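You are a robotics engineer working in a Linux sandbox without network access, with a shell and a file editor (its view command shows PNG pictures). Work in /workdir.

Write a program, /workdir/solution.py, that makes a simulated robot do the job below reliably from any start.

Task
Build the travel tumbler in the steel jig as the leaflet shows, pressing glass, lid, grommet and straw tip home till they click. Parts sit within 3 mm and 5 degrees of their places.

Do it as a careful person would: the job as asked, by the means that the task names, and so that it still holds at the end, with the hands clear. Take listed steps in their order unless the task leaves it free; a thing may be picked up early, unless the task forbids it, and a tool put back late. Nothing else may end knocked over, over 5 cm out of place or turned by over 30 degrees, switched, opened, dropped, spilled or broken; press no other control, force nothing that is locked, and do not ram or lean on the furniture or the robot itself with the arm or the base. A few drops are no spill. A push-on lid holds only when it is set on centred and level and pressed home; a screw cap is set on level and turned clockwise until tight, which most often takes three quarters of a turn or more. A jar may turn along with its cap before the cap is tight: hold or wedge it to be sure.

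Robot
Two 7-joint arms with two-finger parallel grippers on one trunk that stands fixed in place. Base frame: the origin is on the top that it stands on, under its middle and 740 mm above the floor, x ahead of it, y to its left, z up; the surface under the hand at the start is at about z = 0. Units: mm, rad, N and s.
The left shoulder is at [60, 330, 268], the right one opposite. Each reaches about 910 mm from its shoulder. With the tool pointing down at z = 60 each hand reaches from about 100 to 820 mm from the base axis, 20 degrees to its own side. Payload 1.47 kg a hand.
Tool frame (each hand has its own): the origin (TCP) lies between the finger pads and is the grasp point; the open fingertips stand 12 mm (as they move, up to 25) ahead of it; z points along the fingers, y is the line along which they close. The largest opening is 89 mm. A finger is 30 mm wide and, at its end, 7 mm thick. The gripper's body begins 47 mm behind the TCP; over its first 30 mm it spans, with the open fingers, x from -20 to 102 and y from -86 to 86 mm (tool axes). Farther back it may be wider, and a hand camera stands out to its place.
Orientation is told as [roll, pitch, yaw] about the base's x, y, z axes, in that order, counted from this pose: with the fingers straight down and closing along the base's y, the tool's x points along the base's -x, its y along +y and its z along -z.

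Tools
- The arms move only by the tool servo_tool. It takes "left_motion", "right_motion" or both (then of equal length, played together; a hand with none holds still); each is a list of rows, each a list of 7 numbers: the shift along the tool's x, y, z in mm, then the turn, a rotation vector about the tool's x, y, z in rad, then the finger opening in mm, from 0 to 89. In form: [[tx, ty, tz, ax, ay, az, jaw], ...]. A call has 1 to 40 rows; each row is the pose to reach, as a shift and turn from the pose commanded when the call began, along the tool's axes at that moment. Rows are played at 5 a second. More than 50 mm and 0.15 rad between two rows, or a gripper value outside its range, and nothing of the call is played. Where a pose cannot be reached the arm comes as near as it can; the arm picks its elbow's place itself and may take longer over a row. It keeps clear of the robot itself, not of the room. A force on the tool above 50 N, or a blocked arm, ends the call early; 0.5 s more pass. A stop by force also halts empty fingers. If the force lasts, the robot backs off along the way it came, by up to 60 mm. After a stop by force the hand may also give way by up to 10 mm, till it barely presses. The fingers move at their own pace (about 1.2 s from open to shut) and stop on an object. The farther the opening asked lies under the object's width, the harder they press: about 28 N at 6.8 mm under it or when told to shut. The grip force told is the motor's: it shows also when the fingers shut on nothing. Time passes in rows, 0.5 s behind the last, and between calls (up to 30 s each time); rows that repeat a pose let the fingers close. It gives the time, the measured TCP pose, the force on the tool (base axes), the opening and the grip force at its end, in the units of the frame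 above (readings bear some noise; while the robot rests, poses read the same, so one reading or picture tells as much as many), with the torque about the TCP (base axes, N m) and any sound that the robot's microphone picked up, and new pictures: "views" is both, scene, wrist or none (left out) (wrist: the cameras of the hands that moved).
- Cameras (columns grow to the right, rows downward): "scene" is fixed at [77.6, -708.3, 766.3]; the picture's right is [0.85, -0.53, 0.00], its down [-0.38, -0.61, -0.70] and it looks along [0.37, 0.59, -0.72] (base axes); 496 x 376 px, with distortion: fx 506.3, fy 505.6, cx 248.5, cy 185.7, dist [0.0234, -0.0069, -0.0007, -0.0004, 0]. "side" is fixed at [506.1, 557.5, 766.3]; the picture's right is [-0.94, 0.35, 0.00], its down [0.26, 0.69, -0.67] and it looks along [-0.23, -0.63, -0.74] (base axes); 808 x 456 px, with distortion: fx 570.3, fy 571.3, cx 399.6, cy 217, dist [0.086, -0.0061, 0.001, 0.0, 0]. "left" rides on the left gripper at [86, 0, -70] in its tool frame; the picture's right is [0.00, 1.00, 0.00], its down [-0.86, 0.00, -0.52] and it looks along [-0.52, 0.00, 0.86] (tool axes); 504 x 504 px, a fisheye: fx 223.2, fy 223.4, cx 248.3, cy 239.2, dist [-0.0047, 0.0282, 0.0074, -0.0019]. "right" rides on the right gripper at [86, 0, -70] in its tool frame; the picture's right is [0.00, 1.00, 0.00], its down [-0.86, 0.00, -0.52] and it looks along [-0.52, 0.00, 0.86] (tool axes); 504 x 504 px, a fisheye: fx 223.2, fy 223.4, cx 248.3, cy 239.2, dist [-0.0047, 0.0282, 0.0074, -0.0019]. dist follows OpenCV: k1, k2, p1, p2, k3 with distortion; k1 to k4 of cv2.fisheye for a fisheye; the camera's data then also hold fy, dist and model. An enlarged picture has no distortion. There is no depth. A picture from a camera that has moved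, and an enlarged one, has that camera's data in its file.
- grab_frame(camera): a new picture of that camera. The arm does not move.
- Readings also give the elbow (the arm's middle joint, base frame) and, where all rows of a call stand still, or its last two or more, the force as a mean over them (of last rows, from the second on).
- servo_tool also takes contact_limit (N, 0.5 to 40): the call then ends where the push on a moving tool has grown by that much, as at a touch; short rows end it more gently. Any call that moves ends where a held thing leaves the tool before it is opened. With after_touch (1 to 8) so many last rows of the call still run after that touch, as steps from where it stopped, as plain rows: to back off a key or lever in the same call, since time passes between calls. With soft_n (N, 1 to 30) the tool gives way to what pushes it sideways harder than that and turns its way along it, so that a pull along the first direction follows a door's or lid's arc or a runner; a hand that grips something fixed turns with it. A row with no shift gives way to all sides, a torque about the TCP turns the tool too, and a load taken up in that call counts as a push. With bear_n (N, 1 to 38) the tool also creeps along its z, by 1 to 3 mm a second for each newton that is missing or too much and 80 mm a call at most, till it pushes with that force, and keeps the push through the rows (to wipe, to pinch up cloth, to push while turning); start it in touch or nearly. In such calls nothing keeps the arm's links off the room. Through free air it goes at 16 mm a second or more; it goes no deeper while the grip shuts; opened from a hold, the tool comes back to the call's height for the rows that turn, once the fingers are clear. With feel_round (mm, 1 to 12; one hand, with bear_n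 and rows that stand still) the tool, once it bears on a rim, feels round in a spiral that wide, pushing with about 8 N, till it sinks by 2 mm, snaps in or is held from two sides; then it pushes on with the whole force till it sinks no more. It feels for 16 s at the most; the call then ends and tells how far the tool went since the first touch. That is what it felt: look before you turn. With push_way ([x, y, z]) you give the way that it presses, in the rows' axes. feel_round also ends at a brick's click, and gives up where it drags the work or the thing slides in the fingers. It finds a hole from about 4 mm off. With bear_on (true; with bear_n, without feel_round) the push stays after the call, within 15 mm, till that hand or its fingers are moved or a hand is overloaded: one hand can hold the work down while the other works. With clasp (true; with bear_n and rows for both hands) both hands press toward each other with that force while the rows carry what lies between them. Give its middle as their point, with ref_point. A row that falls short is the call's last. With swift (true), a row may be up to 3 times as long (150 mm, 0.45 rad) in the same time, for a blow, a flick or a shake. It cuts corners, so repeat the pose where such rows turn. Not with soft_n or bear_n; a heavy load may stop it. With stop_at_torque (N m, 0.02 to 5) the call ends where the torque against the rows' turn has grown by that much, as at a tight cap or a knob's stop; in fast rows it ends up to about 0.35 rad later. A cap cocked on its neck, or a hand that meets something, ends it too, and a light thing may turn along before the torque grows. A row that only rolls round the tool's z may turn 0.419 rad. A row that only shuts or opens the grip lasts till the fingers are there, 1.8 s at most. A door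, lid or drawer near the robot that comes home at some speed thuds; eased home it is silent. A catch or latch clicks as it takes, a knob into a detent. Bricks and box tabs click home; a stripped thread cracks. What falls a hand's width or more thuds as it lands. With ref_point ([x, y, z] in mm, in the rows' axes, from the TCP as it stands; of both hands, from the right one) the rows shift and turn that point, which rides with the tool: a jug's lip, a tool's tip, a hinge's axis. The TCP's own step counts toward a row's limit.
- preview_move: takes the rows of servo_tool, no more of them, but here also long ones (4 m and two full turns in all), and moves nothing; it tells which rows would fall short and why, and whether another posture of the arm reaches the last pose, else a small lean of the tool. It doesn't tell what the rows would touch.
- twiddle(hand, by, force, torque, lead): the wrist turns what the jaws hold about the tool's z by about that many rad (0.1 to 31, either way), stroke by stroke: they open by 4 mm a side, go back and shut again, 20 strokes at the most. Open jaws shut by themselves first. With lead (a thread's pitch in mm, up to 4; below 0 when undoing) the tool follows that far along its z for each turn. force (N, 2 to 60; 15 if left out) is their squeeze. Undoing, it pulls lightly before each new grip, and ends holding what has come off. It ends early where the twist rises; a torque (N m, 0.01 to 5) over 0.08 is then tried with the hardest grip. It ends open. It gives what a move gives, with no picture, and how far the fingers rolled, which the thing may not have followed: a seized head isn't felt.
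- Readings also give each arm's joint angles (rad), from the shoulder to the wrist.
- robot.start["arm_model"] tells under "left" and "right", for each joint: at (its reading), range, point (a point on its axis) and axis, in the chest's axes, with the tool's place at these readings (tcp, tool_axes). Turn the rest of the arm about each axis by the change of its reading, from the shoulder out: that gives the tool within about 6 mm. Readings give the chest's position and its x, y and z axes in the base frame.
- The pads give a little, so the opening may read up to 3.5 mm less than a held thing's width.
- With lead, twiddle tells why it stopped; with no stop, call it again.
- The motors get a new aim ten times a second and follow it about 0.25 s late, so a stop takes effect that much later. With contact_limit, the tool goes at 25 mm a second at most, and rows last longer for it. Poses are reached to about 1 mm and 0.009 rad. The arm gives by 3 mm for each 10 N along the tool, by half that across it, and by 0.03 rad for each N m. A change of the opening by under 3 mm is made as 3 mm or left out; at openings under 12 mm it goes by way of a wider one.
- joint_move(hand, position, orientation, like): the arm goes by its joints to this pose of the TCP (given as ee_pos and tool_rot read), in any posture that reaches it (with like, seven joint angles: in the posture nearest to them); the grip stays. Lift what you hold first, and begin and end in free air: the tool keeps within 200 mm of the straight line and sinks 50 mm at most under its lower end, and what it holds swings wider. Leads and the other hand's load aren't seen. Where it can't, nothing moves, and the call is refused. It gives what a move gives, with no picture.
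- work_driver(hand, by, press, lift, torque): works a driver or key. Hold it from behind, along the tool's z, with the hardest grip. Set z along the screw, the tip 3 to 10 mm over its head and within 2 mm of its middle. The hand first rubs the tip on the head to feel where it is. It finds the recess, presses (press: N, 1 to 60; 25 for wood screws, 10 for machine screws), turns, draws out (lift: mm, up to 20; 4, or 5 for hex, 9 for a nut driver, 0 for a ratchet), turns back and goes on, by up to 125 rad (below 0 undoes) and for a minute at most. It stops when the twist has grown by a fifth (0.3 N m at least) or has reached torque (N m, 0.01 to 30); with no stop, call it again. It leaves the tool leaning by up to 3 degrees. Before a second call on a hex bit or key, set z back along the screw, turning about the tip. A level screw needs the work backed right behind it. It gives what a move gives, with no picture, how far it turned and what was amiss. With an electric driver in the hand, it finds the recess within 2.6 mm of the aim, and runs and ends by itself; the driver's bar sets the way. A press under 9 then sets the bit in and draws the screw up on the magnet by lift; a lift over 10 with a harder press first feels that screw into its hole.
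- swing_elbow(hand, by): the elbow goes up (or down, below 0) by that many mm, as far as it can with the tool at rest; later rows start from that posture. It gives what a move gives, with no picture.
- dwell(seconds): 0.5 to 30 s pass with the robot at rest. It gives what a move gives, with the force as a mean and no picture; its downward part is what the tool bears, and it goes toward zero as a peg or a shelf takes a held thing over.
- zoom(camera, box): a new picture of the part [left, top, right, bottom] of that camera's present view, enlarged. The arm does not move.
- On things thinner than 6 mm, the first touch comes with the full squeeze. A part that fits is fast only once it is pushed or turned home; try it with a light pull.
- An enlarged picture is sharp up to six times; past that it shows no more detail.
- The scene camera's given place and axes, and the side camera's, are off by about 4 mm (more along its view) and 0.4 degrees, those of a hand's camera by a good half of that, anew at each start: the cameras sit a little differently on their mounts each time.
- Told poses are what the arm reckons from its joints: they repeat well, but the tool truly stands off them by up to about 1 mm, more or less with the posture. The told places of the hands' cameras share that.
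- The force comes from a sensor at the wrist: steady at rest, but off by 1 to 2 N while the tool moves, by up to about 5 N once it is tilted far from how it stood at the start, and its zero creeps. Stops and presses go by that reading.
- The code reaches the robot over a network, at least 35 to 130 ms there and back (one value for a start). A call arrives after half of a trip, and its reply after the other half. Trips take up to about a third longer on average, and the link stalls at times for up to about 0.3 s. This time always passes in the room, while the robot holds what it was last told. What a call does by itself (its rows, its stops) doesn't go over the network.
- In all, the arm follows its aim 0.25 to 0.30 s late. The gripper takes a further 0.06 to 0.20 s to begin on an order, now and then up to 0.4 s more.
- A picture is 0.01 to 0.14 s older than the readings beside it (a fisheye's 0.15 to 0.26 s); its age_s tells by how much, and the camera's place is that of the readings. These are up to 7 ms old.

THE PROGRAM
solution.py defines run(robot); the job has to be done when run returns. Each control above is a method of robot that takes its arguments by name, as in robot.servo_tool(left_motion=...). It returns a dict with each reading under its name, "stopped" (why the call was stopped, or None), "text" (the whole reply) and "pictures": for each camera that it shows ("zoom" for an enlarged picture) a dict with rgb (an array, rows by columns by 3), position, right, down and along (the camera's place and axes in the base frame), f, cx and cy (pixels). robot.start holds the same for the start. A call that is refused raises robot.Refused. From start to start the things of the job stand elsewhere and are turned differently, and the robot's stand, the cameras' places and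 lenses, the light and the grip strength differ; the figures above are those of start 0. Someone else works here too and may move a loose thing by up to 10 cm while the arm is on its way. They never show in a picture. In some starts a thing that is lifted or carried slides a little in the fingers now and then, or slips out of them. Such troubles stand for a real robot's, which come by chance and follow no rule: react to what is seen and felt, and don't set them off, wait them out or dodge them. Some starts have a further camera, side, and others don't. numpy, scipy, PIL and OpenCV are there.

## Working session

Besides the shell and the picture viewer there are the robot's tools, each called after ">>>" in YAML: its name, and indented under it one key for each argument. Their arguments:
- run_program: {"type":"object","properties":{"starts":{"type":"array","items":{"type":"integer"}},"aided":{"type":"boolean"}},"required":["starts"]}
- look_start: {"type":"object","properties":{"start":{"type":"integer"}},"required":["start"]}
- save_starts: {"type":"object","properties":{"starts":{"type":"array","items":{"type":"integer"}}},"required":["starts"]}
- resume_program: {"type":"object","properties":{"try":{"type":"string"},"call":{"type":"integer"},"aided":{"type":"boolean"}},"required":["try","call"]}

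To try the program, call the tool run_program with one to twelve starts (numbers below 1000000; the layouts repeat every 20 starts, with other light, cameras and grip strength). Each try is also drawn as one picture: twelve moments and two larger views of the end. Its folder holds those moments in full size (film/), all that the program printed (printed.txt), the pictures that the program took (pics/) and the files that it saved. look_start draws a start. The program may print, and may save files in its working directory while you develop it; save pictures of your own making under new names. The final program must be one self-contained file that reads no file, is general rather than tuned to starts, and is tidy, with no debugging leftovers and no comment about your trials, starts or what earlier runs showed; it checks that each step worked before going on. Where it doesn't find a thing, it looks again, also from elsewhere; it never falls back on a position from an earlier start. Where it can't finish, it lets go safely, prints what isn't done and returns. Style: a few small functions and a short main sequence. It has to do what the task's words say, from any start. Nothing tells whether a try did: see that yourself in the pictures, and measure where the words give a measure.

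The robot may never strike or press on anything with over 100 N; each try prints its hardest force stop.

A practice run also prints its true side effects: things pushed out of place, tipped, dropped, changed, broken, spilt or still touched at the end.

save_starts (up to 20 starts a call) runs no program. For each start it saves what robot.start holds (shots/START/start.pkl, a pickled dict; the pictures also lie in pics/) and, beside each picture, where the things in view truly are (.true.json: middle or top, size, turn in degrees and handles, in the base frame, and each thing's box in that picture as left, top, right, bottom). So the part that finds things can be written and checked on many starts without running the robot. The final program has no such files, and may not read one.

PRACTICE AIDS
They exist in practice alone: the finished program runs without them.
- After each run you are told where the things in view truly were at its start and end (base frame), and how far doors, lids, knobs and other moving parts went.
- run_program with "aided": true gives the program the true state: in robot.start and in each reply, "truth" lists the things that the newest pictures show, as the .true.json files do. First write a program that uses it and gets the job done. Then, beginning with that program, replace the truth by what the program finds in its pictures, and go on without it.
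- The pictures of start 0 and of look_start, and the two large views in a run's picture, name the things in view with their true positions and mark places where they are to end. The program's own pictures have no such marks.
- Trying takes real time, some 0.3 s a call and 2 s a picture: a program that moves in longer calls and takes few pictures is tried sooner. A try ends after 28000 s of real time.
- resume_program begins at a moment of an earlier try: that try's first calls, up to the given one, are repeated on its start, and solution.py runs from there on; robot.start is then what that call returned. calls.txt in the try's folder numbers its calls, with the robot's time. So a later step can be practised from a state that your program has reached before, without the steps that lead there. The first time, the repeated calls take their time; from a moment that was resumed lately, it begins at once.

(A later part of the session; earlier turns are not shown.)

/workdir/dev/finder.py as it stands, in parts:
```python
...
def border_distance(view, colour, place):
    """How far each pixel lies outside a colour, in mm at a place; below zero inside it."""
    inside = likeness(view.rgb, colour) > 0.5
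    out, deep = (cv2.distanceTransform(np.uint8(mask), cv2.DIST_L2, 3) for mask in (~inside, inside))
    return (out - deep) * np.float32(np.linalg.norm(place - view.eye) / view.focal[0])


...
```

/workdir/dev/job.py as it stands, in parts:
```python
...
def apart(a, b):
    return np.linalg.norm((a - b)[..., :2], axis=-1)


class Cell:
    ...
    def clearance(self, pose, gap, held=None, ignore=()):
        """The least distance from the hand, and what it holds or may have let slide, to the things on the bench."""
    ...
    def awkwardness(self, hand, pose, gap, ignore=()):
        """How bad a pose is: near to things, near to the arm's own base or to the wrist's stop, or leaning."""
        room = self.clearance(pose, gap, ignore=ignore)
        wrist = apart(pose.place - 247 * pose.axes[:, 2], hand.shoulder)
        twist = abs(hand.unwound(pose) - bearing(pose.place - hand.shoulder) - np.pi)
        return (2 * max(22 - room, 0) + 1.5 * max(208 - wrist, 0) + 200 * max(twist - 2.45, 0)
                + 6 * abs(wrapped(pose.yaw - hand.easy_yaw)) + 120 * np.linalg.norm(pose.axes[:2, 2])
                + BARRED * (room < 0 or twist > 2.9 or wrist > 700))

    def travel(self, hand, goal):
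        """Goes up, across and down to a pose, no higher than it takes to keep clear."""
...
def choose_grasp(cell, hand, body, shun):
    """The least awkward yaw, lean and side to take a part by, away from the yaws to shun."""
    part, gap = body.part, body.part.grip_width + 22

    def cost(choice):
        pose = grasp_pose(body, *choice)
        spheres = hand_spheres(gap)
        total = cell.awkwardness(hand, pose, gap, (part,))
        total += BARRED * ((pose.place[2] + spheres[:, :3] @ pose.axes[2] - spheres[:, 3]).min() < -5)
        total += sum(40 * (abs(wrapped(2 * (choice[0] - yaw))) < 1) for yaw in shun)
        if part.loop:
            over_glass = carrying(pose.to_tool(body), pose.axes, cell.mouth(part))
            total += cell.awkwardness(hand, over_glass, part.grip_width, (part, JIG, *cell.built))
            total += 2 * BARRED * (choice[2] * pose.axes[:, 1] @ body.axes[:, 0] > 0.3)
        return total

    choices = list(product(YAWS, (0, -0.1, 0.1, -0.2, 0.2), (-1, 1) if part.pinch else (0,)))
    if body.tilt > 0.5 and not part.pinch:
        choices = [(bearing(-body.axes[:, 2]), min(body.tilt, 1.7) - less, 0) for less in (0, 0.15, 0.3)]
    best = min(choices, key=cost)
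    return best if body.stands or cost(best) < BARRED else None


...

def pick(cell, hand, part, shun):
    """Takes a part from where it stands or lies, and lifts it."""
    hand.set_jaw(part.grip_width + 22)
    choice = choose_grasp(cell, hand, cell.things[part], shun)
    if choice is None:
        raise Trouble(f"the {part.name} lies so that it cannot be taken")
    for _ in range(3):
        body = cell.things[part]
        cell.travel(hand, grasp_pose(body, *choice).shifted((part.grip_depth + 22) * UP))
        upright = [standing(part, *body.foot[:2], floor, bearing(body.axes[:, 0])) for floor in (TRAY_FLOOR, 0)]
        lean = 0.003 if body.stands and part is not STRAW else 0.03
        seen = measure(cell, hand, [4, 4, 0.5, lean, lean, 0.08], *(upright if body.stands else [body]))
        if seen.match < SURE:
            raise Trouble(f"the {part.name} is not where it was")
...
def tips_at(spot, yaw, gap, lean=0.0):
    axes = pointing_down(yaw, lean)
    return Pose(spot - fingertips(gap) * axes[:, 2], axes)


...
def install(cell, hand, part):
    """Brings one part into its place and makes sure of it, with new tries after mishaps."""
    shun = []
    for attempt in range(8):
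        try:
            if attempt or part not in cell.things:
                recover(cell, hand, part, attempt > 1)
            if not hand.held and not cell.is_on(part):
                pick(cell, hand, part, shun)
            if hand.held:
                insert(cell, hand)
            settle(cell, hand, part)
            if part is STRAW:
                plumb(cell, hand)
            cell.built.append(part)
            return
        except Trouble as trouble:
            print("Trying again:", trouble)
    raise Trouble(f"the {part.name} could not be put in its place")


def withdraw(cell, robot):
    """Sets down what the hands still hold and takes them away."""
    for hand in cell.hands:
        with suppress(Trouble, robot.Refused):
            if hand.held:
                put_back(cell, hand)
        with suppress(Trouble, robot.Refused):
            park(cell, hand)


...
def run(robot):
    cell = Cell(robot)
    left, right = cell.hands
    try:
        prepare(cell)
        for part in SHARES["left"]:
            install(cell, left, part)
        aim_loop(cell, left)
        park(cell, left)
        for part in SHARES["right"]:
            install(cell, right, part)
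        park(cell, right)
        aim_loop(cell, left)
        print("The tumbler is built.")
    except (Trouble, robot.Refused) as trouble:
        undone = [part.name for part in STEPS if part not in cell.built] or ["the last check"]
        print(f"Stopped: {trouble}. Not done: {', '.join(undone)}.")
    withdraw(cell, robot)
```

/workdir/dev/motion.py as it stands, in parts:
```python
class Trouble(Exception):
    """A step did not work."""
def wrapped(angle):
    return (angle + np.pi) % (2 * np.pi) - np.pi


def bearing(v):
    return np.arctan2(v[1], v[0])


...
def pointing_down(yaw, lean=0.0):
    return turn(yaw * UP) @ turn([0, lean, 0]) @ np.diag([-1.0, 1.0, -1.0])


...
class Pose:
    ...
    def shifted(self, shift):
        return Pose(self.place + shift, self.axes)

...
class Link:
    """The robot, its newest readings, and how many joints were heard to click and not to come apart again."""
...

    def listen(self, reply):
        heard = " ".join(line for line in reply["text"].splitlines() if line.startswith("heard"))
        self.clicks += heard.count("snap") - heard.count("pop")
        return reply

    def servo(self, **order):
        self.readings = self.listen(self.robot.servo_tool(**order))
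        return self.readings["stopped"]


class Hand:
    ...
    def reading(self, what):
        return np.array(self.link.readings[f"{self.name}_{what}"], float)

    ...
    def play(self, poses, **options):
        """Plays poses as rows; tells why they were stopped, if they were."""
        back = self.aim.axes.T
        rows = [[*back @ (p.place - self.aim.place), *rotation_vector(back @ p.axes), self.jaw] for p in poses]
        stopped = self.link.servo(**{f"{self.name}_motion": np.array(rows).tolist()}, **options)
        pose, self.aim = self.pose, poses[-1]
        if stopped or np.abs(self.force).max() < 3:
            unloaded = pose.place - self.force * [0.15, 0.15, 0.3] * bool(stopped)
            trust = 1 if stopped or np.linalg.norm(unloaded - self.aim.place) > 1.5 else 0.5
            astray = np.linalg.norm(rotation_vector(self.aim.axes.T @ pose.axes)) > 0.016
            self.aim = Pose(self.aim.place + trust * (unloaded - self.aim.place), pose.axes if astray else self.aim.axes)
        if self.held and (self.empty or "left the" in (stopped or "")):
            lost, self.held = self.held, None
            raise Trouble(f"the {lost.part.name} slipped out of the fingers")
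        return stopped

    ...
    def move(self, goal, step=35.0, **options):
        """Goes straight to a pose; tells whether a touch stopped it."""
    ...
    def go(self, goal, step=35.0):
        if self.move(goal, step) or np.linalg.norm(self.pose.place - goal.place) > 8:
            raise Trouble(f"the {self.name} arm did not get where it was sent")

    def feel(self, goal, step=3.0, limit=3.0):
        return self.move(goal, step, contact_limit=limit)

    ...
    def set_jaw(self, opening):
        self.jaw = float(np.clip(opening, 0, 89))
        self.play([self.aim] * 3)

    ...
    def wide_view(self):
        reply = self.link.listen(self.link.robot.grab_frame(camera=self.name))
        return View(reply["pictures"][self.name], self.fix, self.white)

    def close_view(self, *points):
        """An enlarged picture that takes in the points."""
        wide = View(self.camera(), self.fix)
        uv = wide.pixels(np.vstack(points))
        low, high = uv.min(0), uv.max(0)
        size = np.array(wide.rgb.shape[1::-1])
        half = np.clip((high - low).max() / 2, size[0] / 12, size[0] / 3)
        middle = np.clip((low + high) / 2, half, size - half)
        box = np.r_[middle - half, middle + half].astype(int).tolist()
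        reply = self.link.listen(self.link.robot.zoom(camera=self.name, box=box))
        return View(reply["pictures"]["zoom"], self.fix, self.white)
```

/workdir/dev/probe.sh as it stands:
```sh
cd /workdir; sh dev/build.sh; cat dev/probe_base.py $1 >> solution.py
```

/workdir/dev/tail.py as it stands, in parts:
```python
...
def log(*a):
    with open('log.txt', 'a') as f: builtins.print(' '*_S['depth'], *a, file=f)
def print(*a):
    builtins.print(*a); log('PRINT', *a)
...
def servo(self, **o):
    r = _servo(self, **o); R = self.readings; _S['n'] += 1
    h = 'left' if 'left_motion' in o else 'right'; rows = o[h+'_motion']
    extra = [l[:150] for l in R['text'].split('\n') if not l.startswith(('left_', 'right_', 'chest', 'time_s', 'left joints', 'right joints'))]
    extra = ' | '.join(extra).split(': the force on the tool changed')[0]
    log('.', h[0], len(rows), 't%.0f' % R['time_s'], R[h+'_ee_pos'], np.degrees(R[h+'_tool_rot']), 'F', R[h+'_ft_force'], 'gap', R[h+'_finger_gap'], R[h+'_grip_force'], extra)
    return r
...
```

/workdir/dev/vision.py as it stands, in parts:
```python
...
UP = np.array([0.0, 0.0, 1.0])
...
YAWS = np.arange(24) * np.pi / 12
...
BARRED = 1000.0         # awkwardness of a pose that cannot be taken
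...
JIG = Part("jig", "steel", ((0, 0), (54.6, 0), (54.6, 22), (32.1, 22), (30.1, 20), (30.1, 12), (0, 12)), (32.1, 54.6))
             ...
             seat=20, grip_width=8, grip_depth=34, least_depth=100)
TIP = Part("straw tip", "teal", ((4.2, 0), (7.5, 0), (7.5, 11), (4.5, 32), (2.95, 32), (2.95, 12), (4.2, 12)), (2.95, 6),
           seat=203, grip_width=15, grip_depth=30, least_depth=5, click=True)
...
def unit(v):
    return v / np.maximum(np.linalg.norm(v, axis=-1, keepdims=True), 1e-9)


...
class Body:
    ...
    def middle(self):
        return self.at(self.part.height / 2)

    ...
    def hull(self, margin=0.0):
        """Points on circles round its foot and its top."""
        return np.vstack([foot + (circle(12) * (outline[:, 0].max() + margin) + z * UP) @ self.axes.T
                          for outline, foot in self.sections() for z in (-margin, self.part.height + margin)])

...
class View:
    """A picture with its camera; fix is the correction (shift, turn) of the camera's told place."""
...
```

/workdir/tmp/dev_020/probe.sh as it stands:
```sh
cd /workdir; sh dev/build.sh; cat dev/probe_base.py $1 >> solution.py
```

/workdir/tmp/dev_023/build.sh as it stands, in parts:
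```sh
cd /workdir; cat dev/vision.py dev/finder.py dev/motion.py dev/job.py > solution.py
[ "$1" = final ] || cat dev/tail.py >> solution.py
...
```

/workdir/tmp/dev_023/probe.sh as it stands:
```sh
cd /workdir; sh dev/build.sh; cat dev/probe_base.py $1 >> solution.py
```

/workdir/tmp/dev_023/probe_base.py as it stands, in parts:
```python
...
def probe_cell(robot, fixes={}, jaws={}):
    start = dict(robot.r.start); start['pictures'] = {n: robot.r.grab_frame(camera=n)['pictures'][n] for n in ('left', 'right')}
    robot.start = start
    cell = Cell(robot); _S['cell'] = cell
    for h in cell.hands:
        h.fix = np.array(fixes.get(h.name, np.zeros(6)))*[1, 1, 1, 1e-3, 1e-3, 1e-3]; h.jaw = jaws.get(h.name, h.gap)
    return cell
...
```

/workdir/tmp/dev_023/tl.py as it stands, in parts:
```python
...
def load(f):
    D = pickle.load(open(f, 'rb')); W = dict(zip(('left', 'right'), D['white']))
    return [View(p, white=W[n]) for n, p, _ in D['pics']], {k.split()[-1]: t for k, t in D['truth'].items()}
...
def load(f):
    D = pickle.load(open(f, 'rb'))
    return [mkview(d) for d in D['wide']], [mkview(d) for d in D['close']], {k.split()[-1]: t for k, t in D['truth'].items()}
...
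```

```bash
cd /workdir && cat dev/probe_base.py dev/q4.py; grep -n '' runs/030_start67/calls.txt | sed -n '484,503p' | cut -c1-160; grep -n 'leant' runs/030_start67/log.txt | cut -c1-200 | head
```

```text
# ---- probe harness
def truth(robot, cam='scene'):
    r = robot.r.grab_frame(camera=cam); return {t['name'].split()[-1]: t for t in r.get('truth', [])}
def tell(robot, *names, cams=('scene',)):
    T = {}
    for c in cams: T.update(truth(robot, c))
    log('TRUTH', *['%s %s t%s y%s' % (n, T[n]['centre'], T[n]['tilt'], T[n]['yaw']) for n in names if n in T]); return T
def snap(robot, name, point, size=70, cam='scene'):
    p = robot.r.grab_frame(camera=cam)['pictures'][cam]; v = View(p); u = v.pixels(np.array(point, float)); h = size/2*v.focal[0]/np.linalg.norm(point-v.eye)
    z = robot.r.zoom(camera=cam, box=[int(u[0]-h), int(u[1]-h), int(u[0]+h), int(u[1]+h)])['pictures']['zoom']['rgb']
    Image.fromarray((255*(z/255)**.7).astype(np.uint8)).save(name+'.jpg')
def probe_cell(robot, fixes={}, jaws={}):
    start = dict(robot.r.start); start['pictures'] = {n: robot.r.grab_frame(camera=n)['pictures'][n] for n in ('left', 'right')}
    robot.start = start
    cell = Cell(robot); _S['cell'] = cell
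    for h in cell.hands:
        h.fix = np.array(fixes.get(h.name, np.zeros(6)))*[1, 1, 1, 1e-3, 1e-3, 1e-3]; h.jaw = jaws.get(h.name, h.gap)
    return cell
def run(robot):
    try: probe(_Spy(robot))
    except Exception: log(traceback.format_exc())
def probe(robot):
    cell = probe_cell(robot, {'right': FIX})
    left, right = cell.hands
    T = tell(robot, 'tip', 'straw', 'lid', 'grommet', cams=('scene', 'right'))
    xy = np.array(T['lid']['centre'][:2], float)
    cell.things[JIG] = standing(JIG, *xy, 0)
    for part in STEPS:
        cell.things[part] = standing(part, *xy, part.seat, -np.pi/2); cell.built.append(part)
    _go = Hand.set_jaw
    def sj(self, o):
        _go(self, o); tell(robot, 'tip', 'straw', 'lid', cams=('scene', 'right'))
    Hand.set_jaw = sj
    plumb(cell, right)
FIX = [-0.2,0.6,3.4,-3.,-1.8,-1.5]
484:484 881.3 s servo_tool
485:485 883.4 s servo_tool
486:486 885.4 s servo_tool
487:487 888.1 s servo_tool
488:488 892.0 s servo_tool
489:489 893.4 s servo_tool
490:490 893.5 s zoom
491:491 895.1 s servo_tool
492:492 897.4 s servo_tool
493:493 898.7 s servo_tool
494:494 900.4 s servo_tool
495:495 901.5 s servo_tool
496:496 902.5 s servo_tool
497:497 903.5 s servo_tool
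498:498 904.6 s servo_tool
499:499 905.9 s servo_tool
500:500 906.9 s servo_tool
501:501 907.0 s zoom
502:502 908.6 s servo_tool
503:503 909.6 s servo_tool
763:    . r 8 t774 [241.6, 25.3, 275.0] [173.3  80.3  82.7] F [0.5, 0.2, 0.8] gap 10.8 15.8 the right forearm leant on something, up to 50 N | hardest press of base, trunk or arm so far: 49 N | stops 
765:     . r 2 t775 [240.5, 25.3, 275.0] [172.7  80.1  82.3] F [0.5, 0.1, 0.7] gap 10.8 15.6 the right forearm leant on something, up to 34 N | hardest press of base, trunk or arm so far: 49 N | stops
766:     . r 2 t776 [238.9, 25.2, 274.8] [171.8  80.1  81.6] F [0.4, 0.2, 0.9] gap 10.8 15.4 the right forearm leant on something, up to 58 N | hardest press of base, trunk or arm so far: 58 N | stops
768:   . r 2 t777 [239.5, 25.0, 288.4] [172.   80.1  81.8] F [0.4, 0.2, 0.8] gap 10.8 14.8 the right forearm leant on something, up to 16 N | hardest press of base, trunk or arm so far: 58 N | stops s
782:    . r 2 t782 [242.4, 26.7, 276.8] [178.3  79.9  88.5] F [0.4, 0.1, 0.8] gap 10.8 15.0 the right forearm leant on something, up to 6 N | hardest press of base, trunk or arm so far: 58 N | stops s
783:    . r 8 t783 [239.1, 26.3, 276.3] [173.5  79.6  84.1] F [0.4, 0.1, 0.8] gap 10.8 15.0 the right forearm leant on something, up to 48 N | hardest press of base, trunk or arm so far: 58 N | stops 
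785:     . r 2 t784 [238.6, 26.3, 275.9] [173.6  79.4  84.4] F [0.3, 0.0, 0.9] gap 10.8 15.2 the right forearm leant on something, up to 20 N | hardest press of base, trunk or arm so far: 58 N | stops
786:     . r 2 t785 [242.6, 25.9, 271.7] [173.9  79.7  84.3] F [0.3, 0.1, 1.0] gap 10.8 15.0 the right forearm leant on something, up to 21 N | hardest press of base, trunk or arm so far: 58 N | stops
787:     . r 2 t786 [241.3, 26.4, 271.7] [172.4  79.5  83. ] F [0.4, 0.2, 0.8] gap 10.8 15.3 the right forearm leant on something, up to 28 N | hardest press of base, trunk or arm so far: 58 N | stops
788:     . r 2 t787 [240.2, 25.6, 270.8] [172.3  79.4  83. ] F [0.6, 0.2, 0.6] gap 10.8 15.2 the right forearm leant on something, up to 29 N | hardest press of base, trunk or arm so far: 58 N | stops
```

```bash
cd /workdir && cat > dev/q5.py <<'EOF'
def probe(robot):
    cell = probe_cell(robot)
    left, right = cell.hands
    def rep(tag): log(tag, 'elbow', right.reading('elbow'), 'j', np.round(right.reading('joint angles'), 2).tolist())
    rep('start')
    spot = np.array([244, 25, 330.])
    for yaw in (-np.pi/2, -np.pi*0.75, np.pi):
        right.move(Pose(spot, pointing_down(yaw, 0))); rep('yaw %.1f lean 0' % yaw)
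        for lean in (0.4, 0.8, 1.1, 1.25):
            right.move(Pose(spot, pointing_down(yaw, lean))); rep('yaw %.1f lean %.2f' % (yaw, lean))
        try:
            r = robot.r.swing_elbow(hand='right', by=300); cell.link.readings = r; rep('swung')
        except Exception as e: log(e)
EOF
sh dev/probe.sh dev/q5.py
```

```text
(no output)
```

>>> resume_program:
  try: "030_start67"
  call: 487
  aided: true

```text
start 67: the program ran to its end; ended at 921 s after 20 calls; force stops 0; side effects: pressed on green bench with the arm or base; picture: runs/031_start67/film.png
truly, at the start (base frame, mm): steel jig middle [243.0, 47.0, 11.0], turned -21.0 degrees; silicone boot middle [232.0, 219.0, 19.0], turned 84.0 degrees; cork band middle [341.0, 207.0, 26.0], turned 84.0 degrees; carry ring middle [242.0, 311.0, 11.0], turned 144.0 degrees; long steel straw middle [347.0, -241.0, 103.0], turned 90.0 degrees; slim tumbler glass middle [351.0, 300.0, 70.0], turned 84.0 degrees; tumbler lid middle [348.0, -149.0, 19.0], turned 90.0 degrees; straw grommet middle [238.0, -148.0, 15.0], turned 90.0 degrees; straw tip middle [237.0, -240.0, 21.0], turned 90.0 degrees; tumbler leaflet middle [550.0, 54.0, 133.0], turned -89.0 degrees; red lid tray middle [293.0, -195.0, 15.0], turned -90.0 degrees; tea towel middle [440.0, -499.0, 23.0], its own corners [[573.0, -412.0, 22.0], [556.0, -496.0, 1.0], [343.0, -536.0, 1.0], [464.0, -472.0, 45.0]], 24% lying open; red body tray middle [291.0, 259.0, 7.0], turned -96.0 degrees
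truly, at the end (base frame, mm): steel jig middle [243.0, 47.0, 11.0], turned -21.0 degrees; silicone boot middle [244.0, 47.0, 26.0], turned 141.0 degrees; cork band middle [244.0, 47.0, 95.0], turned 82.0 degrees; carry ring middle [244.0, 36.0, 122.0], turned -91.0 degrees; long steel straw middle [244.0, 47.0, 118.0], turned 90.0 degrees; slim tumbler glass middle [244.0, 47.0, 81.0], turned 81.0 degrees; tumbler lid middle [244.0, 47.0, 151.0], turned 89.0 degrees; straw grommet middle [244.0, 47.0, 164.0], turned 90.0 degrees; straw tip middle [235.0, -191.0, 12.0], turned 117.0 degrees; tumbler leaflet middle [550.0, 54.0, 133.0], turned -89.0 degrees; red lid tray middle [290.0, -191.0, 15.0], turned -92.0 degrees; red body tray middle [291.0, 259.0, 7.0], turned -96.0 degrees
```

```bash
cd /workdir && grep -v '^ *\. ' runs/031_start67/log.txt | cut -c1-150; grep -c leant runs/031_start67/log.txt; python - <<'EOF'
import pickle,numpy as np
np.set_printoptions(precision=2,suppress=True)
s=pickle.load(open('shots/0/start.pkl','rb'))
m=s['arm_model']['right']
for k,v in m.items(): print(k,v)
EOF
```

```text
 start elbow [  32.  -581.2  425.9] j [1.35, -1.16, -0.56, 2.55, -0.43, 1.62, 0.41]
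 yaw -1.6 lean 0 elbow [ 131.1 -385.1  552.2] j [2.05, -0.4, -0.79, 2.02, -0.28, 1.43, -0.22]
 yaw -1.6 lean 0.40 elbow [ 151.1 -482.1  507.1] j [1.92, -0.76, -0.71, 2.36, -0.41, 1.03, -0.15]
 yaw -1.6 lean 0.80 elbow [ 150.  -544.9  452.9] j [1.81, -1.02, -0.78, 2.67, -0.54, 0.59, -0.17]
 yaw -1.6 lean 1.10 elbow [ 147.1 -567.1  424.8] j [1.75, -1.11, -0.95, 2.86, -0.63, 0.19, -0.26]
 yaw -1.6 lean 1.25 elbow [ 156.1 -569.1  417.1] j [1.77, -1.12, -1.09, 2.94, -0.67, -0.02, -0.33]
 swung elbow [  47.2 -523.8  493.1] j [1.4, -0.87, -0.39, 2.82, 1.45, 0.29, -1.87]
 yaw -2.4 lean 0 elbow [ -10.2 -317.1  557. ] j [0.29, -0.35, 0.66, 2.02, 0.22, 1.41, 0.11]
 yaw -2.4 lean 0.40 elbow [ -96.1 -364.   519.1] j [0.4, -0.71, 0.59, 2.38, 0.37, 0.99, 0.02]
 yaw -2.4 lean 0.80 elbow [-137.  -409.9  476. ] j [0.53, -0.94, 0.63, 2.71, 0.51, 0.5, 0.0]
 yaw -2.4 lean 1.10 elbow [-137.  -428.1  468.9] j [0.62, -0.96, 0.75, 2.93, 0.63, 0.01, 0.04]
 yaw -2.4 lean 1.25 elbow [-127.  -415.1  483. ] j [0.62, -0.87, 0.85, 3.0, 0.65, -0.28, 0.1]
 swung elbow [   4.9 -409.   550.4] j [1.2, -0.48, 0.46, 2.84, 1.31, -0.7, -0.66]
 yaw 3.1 lean 0 elbow [ 132.  -222.   535.8] j [0.86, 0.28, 0.31, 1.41, 3.06, -1.47, -1.97]
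 yaw 3.1 lean 0.40 elbow [  89.2 -245.   552.1] j [1.04, 0.13, 0.35, 1.64, 2.69, -1.32, -1.66]
 yaw 3.1 lean 0.80 elbow [  68.8 -247.1  553.9] j [1.21, 0.11, 0.41, 1.9, 2.26, -1.33, -1.2]
 yaw 3.1 lean 1.10 elbow [  65.  -228.1  548. ] j [1.31, 0.18, 0.43, 2.06, 1.98, -1.45, -0.89]
 yaw 3.1 lean 1.25 elbow [  64.9 -222.   545.1] j [1.32, 0.2, 0.43, 2.09, 1.94, -1.48, -0.84]
 swung elbow [  64.9 -222.   545.1] j [1.32, 0.2, 0.43, 2.09, 1.94, -1.48, -0.84]
0
at [-1.07879, -0.2227, 0.73583, 1.92684, 0.15132, 1.38405, 2.75745]
range [[-3.05433, 3.05433], [-2.02458, 2.05949], [-3.05433, 3.05433], [-0.05236, 3.15905], [-3.05433, 3.05433], [-1.65806, 3.10669], [-3.05433, 3.05433]]
point [[60.0, -330.0, 0.0], [60.0, -330.0, 0.0], [29.4, -273.0, 285.8], [78.4, -289.8, 294.4], [408.1, -410.3, 305.8], [408.1, -410.3, 305.8], [478.4, -438.7, 208.7]]
axis [[0.0, 0.0, 1.0], [0.8814, 0.4724, 0.0], [-0.1043, 0.1946, 0.9753], [0.3441, 0.9272, -0.1482], [0.9109, -0.3679, -0.1866], [0.3745, 0.9272, -0.0001], [-0.0009, 0.0002, -1.0]]
slides [False, False, False, False, False, False, False]
tcp [478.3, -438.7, 58.9]
tool_axes [[-1.0, -0.0004, 0.0009], [-0.0004, 1.0, 0.0002], [-0.0009, 0.0002, -1.0]]
```

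```bash
cd /workdir && for f in $(grep -l 'slipped' runs/02[0-7]*/log.txt); do echo "== $f"; grep -m1 -B4 'slipped' $f | sed -e 's/^ *//' -e 's/  */ /g' | cut -c1-260; done
```

```text
== runs/020_start3/log.txt
< sight 3.35
. r 2 t342 [225.6, 145.3, 214.6] [ 0. -0.7 -90.1] F [-0.4, -0.2, 0.0] gap 23.7 27.8 
. r 2 t343 [225.7, 145.2, 207.8] [ 0. -0.7 -90.1] F [-0.2, -0.2, 0.1] gap 23.7 27.4 
. r 9 t344 [225.3, 145.4, 199.9] [ 0. -0.7 -90.1] F [-0.4, -0.2, 0.1] gap 16.0 0.0 stopped in row 5 (right hand): the held thing left the tool; the commanded pose is now the measured one
! insert Slipped the grommet slipped out of the fingers
== runs/020_start4/log.txt
. l 2 t127 [286.8, 134.1, 62.2] [ 0.1 -0.2 104.9] F [-0.2, -0.4, 0.2] gap 80.7 0.0 
. l 8 t129 [286.9, 134.2, 41.7] [ 0.1 -0.2 104.9] F [-0.1, -0.1, 0.2] gap 80.7 0.1 
. l 3 t132 [286.7, 134.3, 41.3] [ -0.2 -0.1 104.9] F [0.0, -0.2, 0.5] gap 53.7 10.4 
. l 6 t133 [286.6, 134.3, 67.8] [ -0.1 0. 104.8] F [-0.4, -0.2, 0.1] gap 48.4 0.1 stopped in row 5 (left hand): the held thing left the tool; the commanded pose is now the measured one
! pick Slipped the boot slipped out of the fingers
== runs/023_start12/log.txt
fit jig m0.88 mid [401. -48.9 10.4] moved [-0.1 0.4 -0.2] tilt [0.1 0. ] ERR [-0. 1.1 -0.6] T 0 -83.0 #81 0.1s
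< sight 0.43
> lower left call 81
. l 2 t163 [376.3, -48.8, 88.6] [-0.1 0. 89.9] F [-0.2, 0.1, 0.0] gap 0.0 22.7 stopped in row 2 (left hand): the held thing left the tool; the commanded pose is now the measured one
! lower Trouble the boot slipped out of the fingers
== runs/024_start39/log.txt
> insert right call 267
> line_up right call 267
. r 10 t505 [295.3, -268.6, 286.3] [ 0.1 0.1 -90.1] F [-0.3, 0.2, 0.1] gap 14.9 21.1 
. r 11 t508 [256.2, 34.4, 286.4] [ 0.1 -0.1 -90.1] F [-0.7, 0.2, 0.2] gap 5.9 0.0 heard: thud | stopped in row 10 (right hand): the held thing left the tool; the commanded pose is now the measured one
! line_up Trouble the straw tip slipped out of the fingers
== runs/025_start43/log.txt
. l 2 t245 [261.2, 429.0, 55.1] [-0.1 -0.1 75. ] F [-0.1, -0.2, 0.1] gap 30.4 0.2 
. l 7 t247 [261.8, 428.4, 37.1] [ 0. -0.1 74.9] F [-0.2, -0.1, 0.3] gap 30.4 0.2 
. l 3 t249 [261.8, 428.4, 37.1] [-0.1 -0.1 75. ] F [-0.2, -0.1, 0.2] gap 7.6 28.1 
. l 6 t251 [261.4, 428.7, 67.5] [-0.1 -0.1 75. ] F [0.0, -0.1, -0.1] gap 0.0 21.5 
! pick Trouble the carry ring slipped out of the fingers
== runs/025_start52/log.txt
. l 2 t266 [304.3, 233.4, 54.4] [ 0.2 0.1 29.9] F [0.2, 0.2, 0.3] gap 30.8 0.0 
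. l 7 t268 [303.9, 233.6, 37.1] [ 0.2 0.1 29.9] F [0.3, 0.1, 0.3] gap 30.8 0.2 
. l 3 t270 [303.9, 233.7, 37.1] [ 0.2 0.1 30. ] F [0.2, 0.0, 0.3] gap 8.0 28.6 
. l 7 t272 [304.1, 233.3, 66.8] [ 0.2 0.1 29.9] F [0.2, 0.2, 0.4] gap 0.0 22.5 stopped in row 7 (left hand): the held thing left the tool; the commanded pose is now the measured one
! pick Trouble the carry ring slipped out of the fingers
== runs/026_start61/log.txt
. l 8 t230 [341.3, 242.8, 223.8] [ 0.2 0.1 90. ] F [0.2, 0.0, -0.4] gap 56.7 21.1 
DROP cork band near [199.5 97.1 223.4]
. l 10 t233 [199.6, 97.1, 223.4] [-0.2 -0.2 90.2] F [0.0, -0.5, -0.4] gap 68.9 0.0 heard: thud
. l 3 t234 [199.6, 97.1, 223.4] [-0.2 -0.2 90.2] F [0.0, -0.6, -0.5] gap 48.9 0.1 
! line_up Trouble the cork band slipped out of the fingers
== runs/026_start62/log.txt
> line_up left call 107
DROP cork band near [395.3 251.6 223.6]
. l 11 t215 [394.8, 251.7, 223.6] [-0.1 0. 89.9] F [0.2, 0.0, -0.2] gap 69.1 0.1 heard: thud
. l 3 t217 [394.8, 251.7, 223.6] [-0.1 0. 89.9] F [0.0, 0.2, -0.1] gap 48.0 0.0 
! line_up Trouble the cork band slipped out of the fingers
== runs/026_start63/log.txt
. l 2 t135 [252.8, 143.3, 88.4] [-0.3 -6.1 90.1] F [-0.3, 0.7, -0.7] gap 4.8 26.0 
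DROP boot near [252.7 143.3 88.6]
. l 6 t137 [252.8, 143.4, 88.4] [-0.3 -6.1 90.1] F [-0.2, 0.6, -0.4] gap 20.0 0.0 
. l 3 t138 [252.8, 143.4, 88.3] [-0.3 -6.1 90.1] F [-0.3, 0.8, -0.4] gap 0.0 23.3 
! lower Trouble the boot slipped out of the fingers
== runs/026_start64/log.txt
. l 2 t137 [263.7, 133.4, 89.3] [-0.1 0.1 90.2] F [0.0, -0.5, -0.4] gap 5.0 26.4 
DROP boot near [262.1 67.6 89.1]
. l 11 t140 [259.5, -96.7, 88.8] [ 0. 0.1 90.2] F [0.1, -0.4, -0.2] gap 20.1 0.1 
. l 3 t142 [259.5, -96.7, 88.7] [ 0. 0.1 90.2] F [0.2, -0.4, -0.2] gap 0.0 23.3 
! line_up Trouble the boot slipped out of the fingers
== runs/026_start65/log.txt
. l 2 t134 [336.8, 47.9, 89.3] [ 0.3 0.2 90. ] F [0.3, -0.1, 0.0] gap 4.8 26.4 
DROP boot near [336.7 47.9 89.3]
. l 6 t136 [336.8, 48.0, 89.2] [ 0.3 0.2 90. ] F [0.1, -0.1, 0.1] gap 20.0 0.0 
. l 3 t138 [336.8, 48.0, 89.2] [ 0.3 0.2 90. ] F [0.2, -0.1, 0.2] gap 0.0 23.1 
! lower Trouble the boot slipped out of the fingers
== runs/026_start66/log.txt
. l 2 t219 [292.7, 2.0, 223.4] [ 0. 0.2 90. ] F [0.1, 0.1, -0.1] gap 56.8 22.0 
DROP cork band near [292.9 2.2 223.6]
. l 6 t221 [292.7, 2.1, 223.4] [ 0. 0.2 90.1] F [0.1, 0.2, 0.0] gap 68.9 0.1 heard: thud
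. l 3 t223 [292.7, 2.1, 223.3] [ 0. 0.2 90.1] F [0.1, 0.1, 0.1] gap 48.0 0.0 
! lower Trouble the cork band slipped out of the fingers
== runs/026_start67/log.txt
. l 2 t154 [268.9, 47.5, 89.3] [-0.4 0.9 90. ] F [-0.3, -0.2, -0.5] gap 4.4 25.9 
DROP boot near [269.1 47.4 89.3]
. l 6 t156 [269.3, 47.5, 89.5] [-0.4 0.9 90. ] F [0.0, -0.5, -0.1] gap 19.9 0.2 
. l 3 t158 [269.3, 47.5, 89.4] [-0.4 0.9 90. ] F [0.2, -0.4, -0.2] gap 0.0 23.0 
! lower Trouble the boot slipped out of the fingers
== runs/026_start68/log.txt
> line_up left call 126
DROP carry ring near [308.4 193.2 201.4]
. l 10 t260 [307.9, 193.6, 201.8] [-0.1 -0.4 29.8] F [0.1, 0.1, -0.4] gap 20.5 0.0 
. l 3 t262 [307.9, 193.6, 201.8] [-0.2 -0.4 29.8] F [0.1, 0.1, -0.2] gap 0.0 20.4 
! line_up Trouble the carry ring slipped out of the fingers
== runs/026_start69/log.txt
. l 8 t251 [356.6, 140.9, 223.9] [-0.1 0.4 90.2] F [0.4, -0.4, -0.1] gap 56.7 22.1 
DROP cork band near [295.8 -67.8 223.8]
. l 11 t254 [296.1, -67.9, 224.3] [-0.3 0.6 90.2] F [0.1, -0.1, 0.1] gap 68.9 0.0 heard: thud
. l 3 t256 [296.1, -67.9, 224.3] [-0.3 0.6 90.2] F [0.2, -0.1, 0.4] gap 47.9 0.0 
! line_up Trouble the cork band slipped out of the fingers
== runs/026_start70/log.txt
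. l 2 t178 [241.5, -41.0, 88.3] [ 0. -0.3 90. ] F [0.4, 0.0, -0.4] gap 4.9 26.3 
DROP boot near [241.5 -40.8 88.6]
. l 6 t181 [241.4, -40.9, 88.2] [ 0. -0.3 89.9] F [0.6, 0.1, -0.2] gap 20.0 0.1 
. l 3 t182 [241.4, -40.9, 88.2] [ 0. -0.3 90. ] F [0.6, 0.1, -0.2] gap 0.0 23.0 
! lower Trouble the boot slipped out of the fingers
== runs/026_start72/log.txt
. l 8 t216 [390.8, 163.7, 224.9] [ 0. -0.1 90. ] F [-0.2, -0.2, 0.0] gap 56.8 22.5 
DROP cork band near [392.9 132.5 224.4]
. l 10 t218 [402.6, -25.3, 223.5] [-0.3 -0.5 90. ] F [-0.1, 0.0, 0.4] gap 68.7 0.1 heard: thud
. l 3 t220 [402.6, -25.3, 223.4] [-0.3 -0.5 90. ] F [0.0, 0.0, 0.4] gap 48.1 0.0 
! line_up Trouble the cork band slipped out of the fingers
== runs/026_start77/log.txt
. l 7 t270 [313.8, 234.3, 202.6] [ 0.2 -0.3 30.2] F [0.2, 0.0, 0.0] gap 7.9 28.2 
DROP carry ring near [352.2 67.8 202.1]
. l 22 t275 [383.6, -65.9, 201.0] [ 0.2 0. 161.8] F [0.0, 0.0, 0.1] gap 19.9 0.1 heard: thud
. l 3 t277 [383.6, -65.9, 201.0] [ 0.2 0. 161.8] F [0.1, 0.0, 0.1] gap 0.0 21.5 
! line_up Trouble the carry ring slipped out of the fingers
```

```bash
cd /workdir && mkdir -p tmp/dev_030 && cp dev/vision.py dev/finder.py dev/motion.py dev/job.py tmp/dev_030/ && python - <<'EOF'
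import re
def sub(path, old, new, n=1):
    s = open(path).read(); assert s.count(old) == n, (path, old, s.count(old)); open(path, 'w').write(s.replace(old, new))
sub('dev/vision.py', '(7.5, 11), (4.5, 32)', '(7.5, 12), (4.5, 32)')
sub('dev/finder.py', 'return (out - deep) * np.float32', 'return np.clip(out - deep, -999, 999) * np.float32')
sub('dev/motion.py', '''    def listen(self, reply):
        heard = " ".join(line for line in reply["text"].splitlines() if line.startswith("heard"))
        self.clicks += heard.count("snap") - heard.count("pop")
        return reply

    def servo(self, **order):
        self.readings = self.listen(self.robot.servo_tool(**order))
        return self.readings["stopped"]
''', '''    def call(self, control, **arguments):
        try:
            reply = getattr(self.robot, control)(**arguments)
        except self.robot.Refused as refusal:
            raise Trouble(refusal) from None
        heard = " ".join(line for line in reply["text"].splitlines() if line.startswith("heard"))
        self.clicks += heard.count("snap") - heard.count("pop")
        return reply

    def servo(self, **order):
        self.readings = self.call("servo_tool", **order)
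        return self.readings["stopped"]
''')
sub('dev/motion.py', '''        back = self.aim.axes.T
        rows =''', '''        if self.reading("elbow")[2] < self.shoulder[2]:
            self.link.call("swing_elbow", hand=self.name, by=200)
        back = self.aim.axes.T
        rows =''')
sub('dev/motion.py', '''        reply = self.link.listen(self.link.robot.grab_frame(camera=self.name))
        return View(reply["pictures"][self.name], self.fix, self.white)''', '''        return View(self.link.call("grab_frame", camera=self.name)["pictures"][self.name], self.fix, self.white)''')
sub('dev/motion.py', '''        reply = self.link.listen(self.link.robot.zoom(camera=self.name, box=box))
        return View(reply["pictures"]["zoom"], self.fix, self.white)''', '''        return View(self.link.call("zoom", camera=self.name, box=box)["pictures"]["zoom"], self.fix, self.white)''')
sub('dev/job.py', '''        room = self.clearance(pose, gap, ignore=ignore)
        wrist =''', '''        room, lean = self.clearance(pose, gap, ignore=ignore), np.linalg.norm(pose.axes[:2, 2])
        wrist =''')
sub('dev/job.py', '''120 * np.linalg.norm(pose.axes[:2, 2])
                + BARRED * (room < 0 or twist > 2.9 or wrist > 700))''', '''120 * lean
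                + BARRED * (room < 0 or twist > 2.9 or not 340 * lean < wrist < 700))''')
sub('dev/job.py', '''        total += sum(40 * (abs(wrapped(2 * (choice[0] - yaw))) < 1) for yaw in shun)
''', '''        total += sum(40 * (abs(wrapped(2 * (choice[0] - yaw))) < 1) for yaw in shun) + 200 * max(choice[1] - 0.2, 0)
''')
sub('dev/job.py', '''    if body.tilt > 0.5 and not part.pinch:
        choices = [(bearing(-body.axes[:, 2]), min(body.tilt, 1.7) - less, 0) for less in (0, 0.15, 0.3)]
''', '''    if body.tilt > 0.5 and not part.pinch:
        choices = [(bearing(-body.axes[:, 2]), min(body.tilt, 1.7) - less, 0) for less in (0, 0.2, 0.4)]
''')
sub('dev/job.py', '''    return best if body.stands or cost(best) < BARRED else None
''', '''    return best if body.stands or cost(best) < BARRED and body.tilt - best[1] < 0.9 else None
''')
sub('dev/job.py', '''def pick(cell, hand, part, shun):
    """Takes a part from where it stands or lies, and lifts it."""
    hand.set_jaw(part.grip_width + 22)
    choice = choose_grasp(cell, hand, cell.things[part], shun)
    if choice is None:
        raise''', '''def drag(cell, hand, body):
    """Draws a fallen part toward open ground with the fingertips, which also lays it flat."""
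    tray, crest = cell.trays[hand], np.r_[body.middle[:2], body.hull()[:, 2].max()]
    way = tray - crest if apart(crest, tray) < 130 else crest - cell.things[JIG].foot
    cost, pose = min(((cell.awkwardness(hand, pose, 0, (body.part,)), pose) for yaw in YAWS for lean in (0, -0.2, 0.2)
                      for pose in [tips_at(crest, yaw, 0, lean)]), key=lambda option: option[0])
    if cost < BARRED and body.middle[2] < 50:
        hand.set_jaw(0)
        cell.travel(hand, pose.shifted(20 * UP))
        hand.feel(pose.shifted(-6 * UP), 2, 1.5)
        hand.feel(hand.aim.shifted(35 * unit(way * [1, 1, 0])), 3, 8)
        hand.go(hand.aim.shifted(50 * UP), 12)


def pick(cell, hand, part, shun):
    """Takes a part from where it stands or lies, and lifts it."""
    hand.set_jaw(part.grip_width + 22)
    choice = choose_grasp(cell, hand, cell.things[part], shun)
    if choice is None or shun and choice[1] > 0.3:
        shun.clear()
        drag(cell, hand, cell.things[part])
        raise''')
sub('dev/job.py', '''def withdraw(cell, robot):''', '''def withdraw(cell):''')
sub('dev/job.py', '''suppress(Trouble, robot.Refused)''', '''suppress(Trouble)''', 2)
sub('dev/job.py', '''    except (Trouble, robot.Refused) as trouble:''', '''    except Trouble as trouble:''')
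sub('dev/job.py', '''    withdraw(cell, robot)''', '''    withdraw(cell)''')
sub('dev/tail.py', "'gap', R[h+'_finger_gap'], R[h+'_grip_force'], extra)", "'gap', R[h+'_finger_gap'], R[h+'_grip_force'], 'e%d' % R[h+'_elbow'][2], extra)")
EOF
sh dev/build.sh
```

```text
(no output)
```

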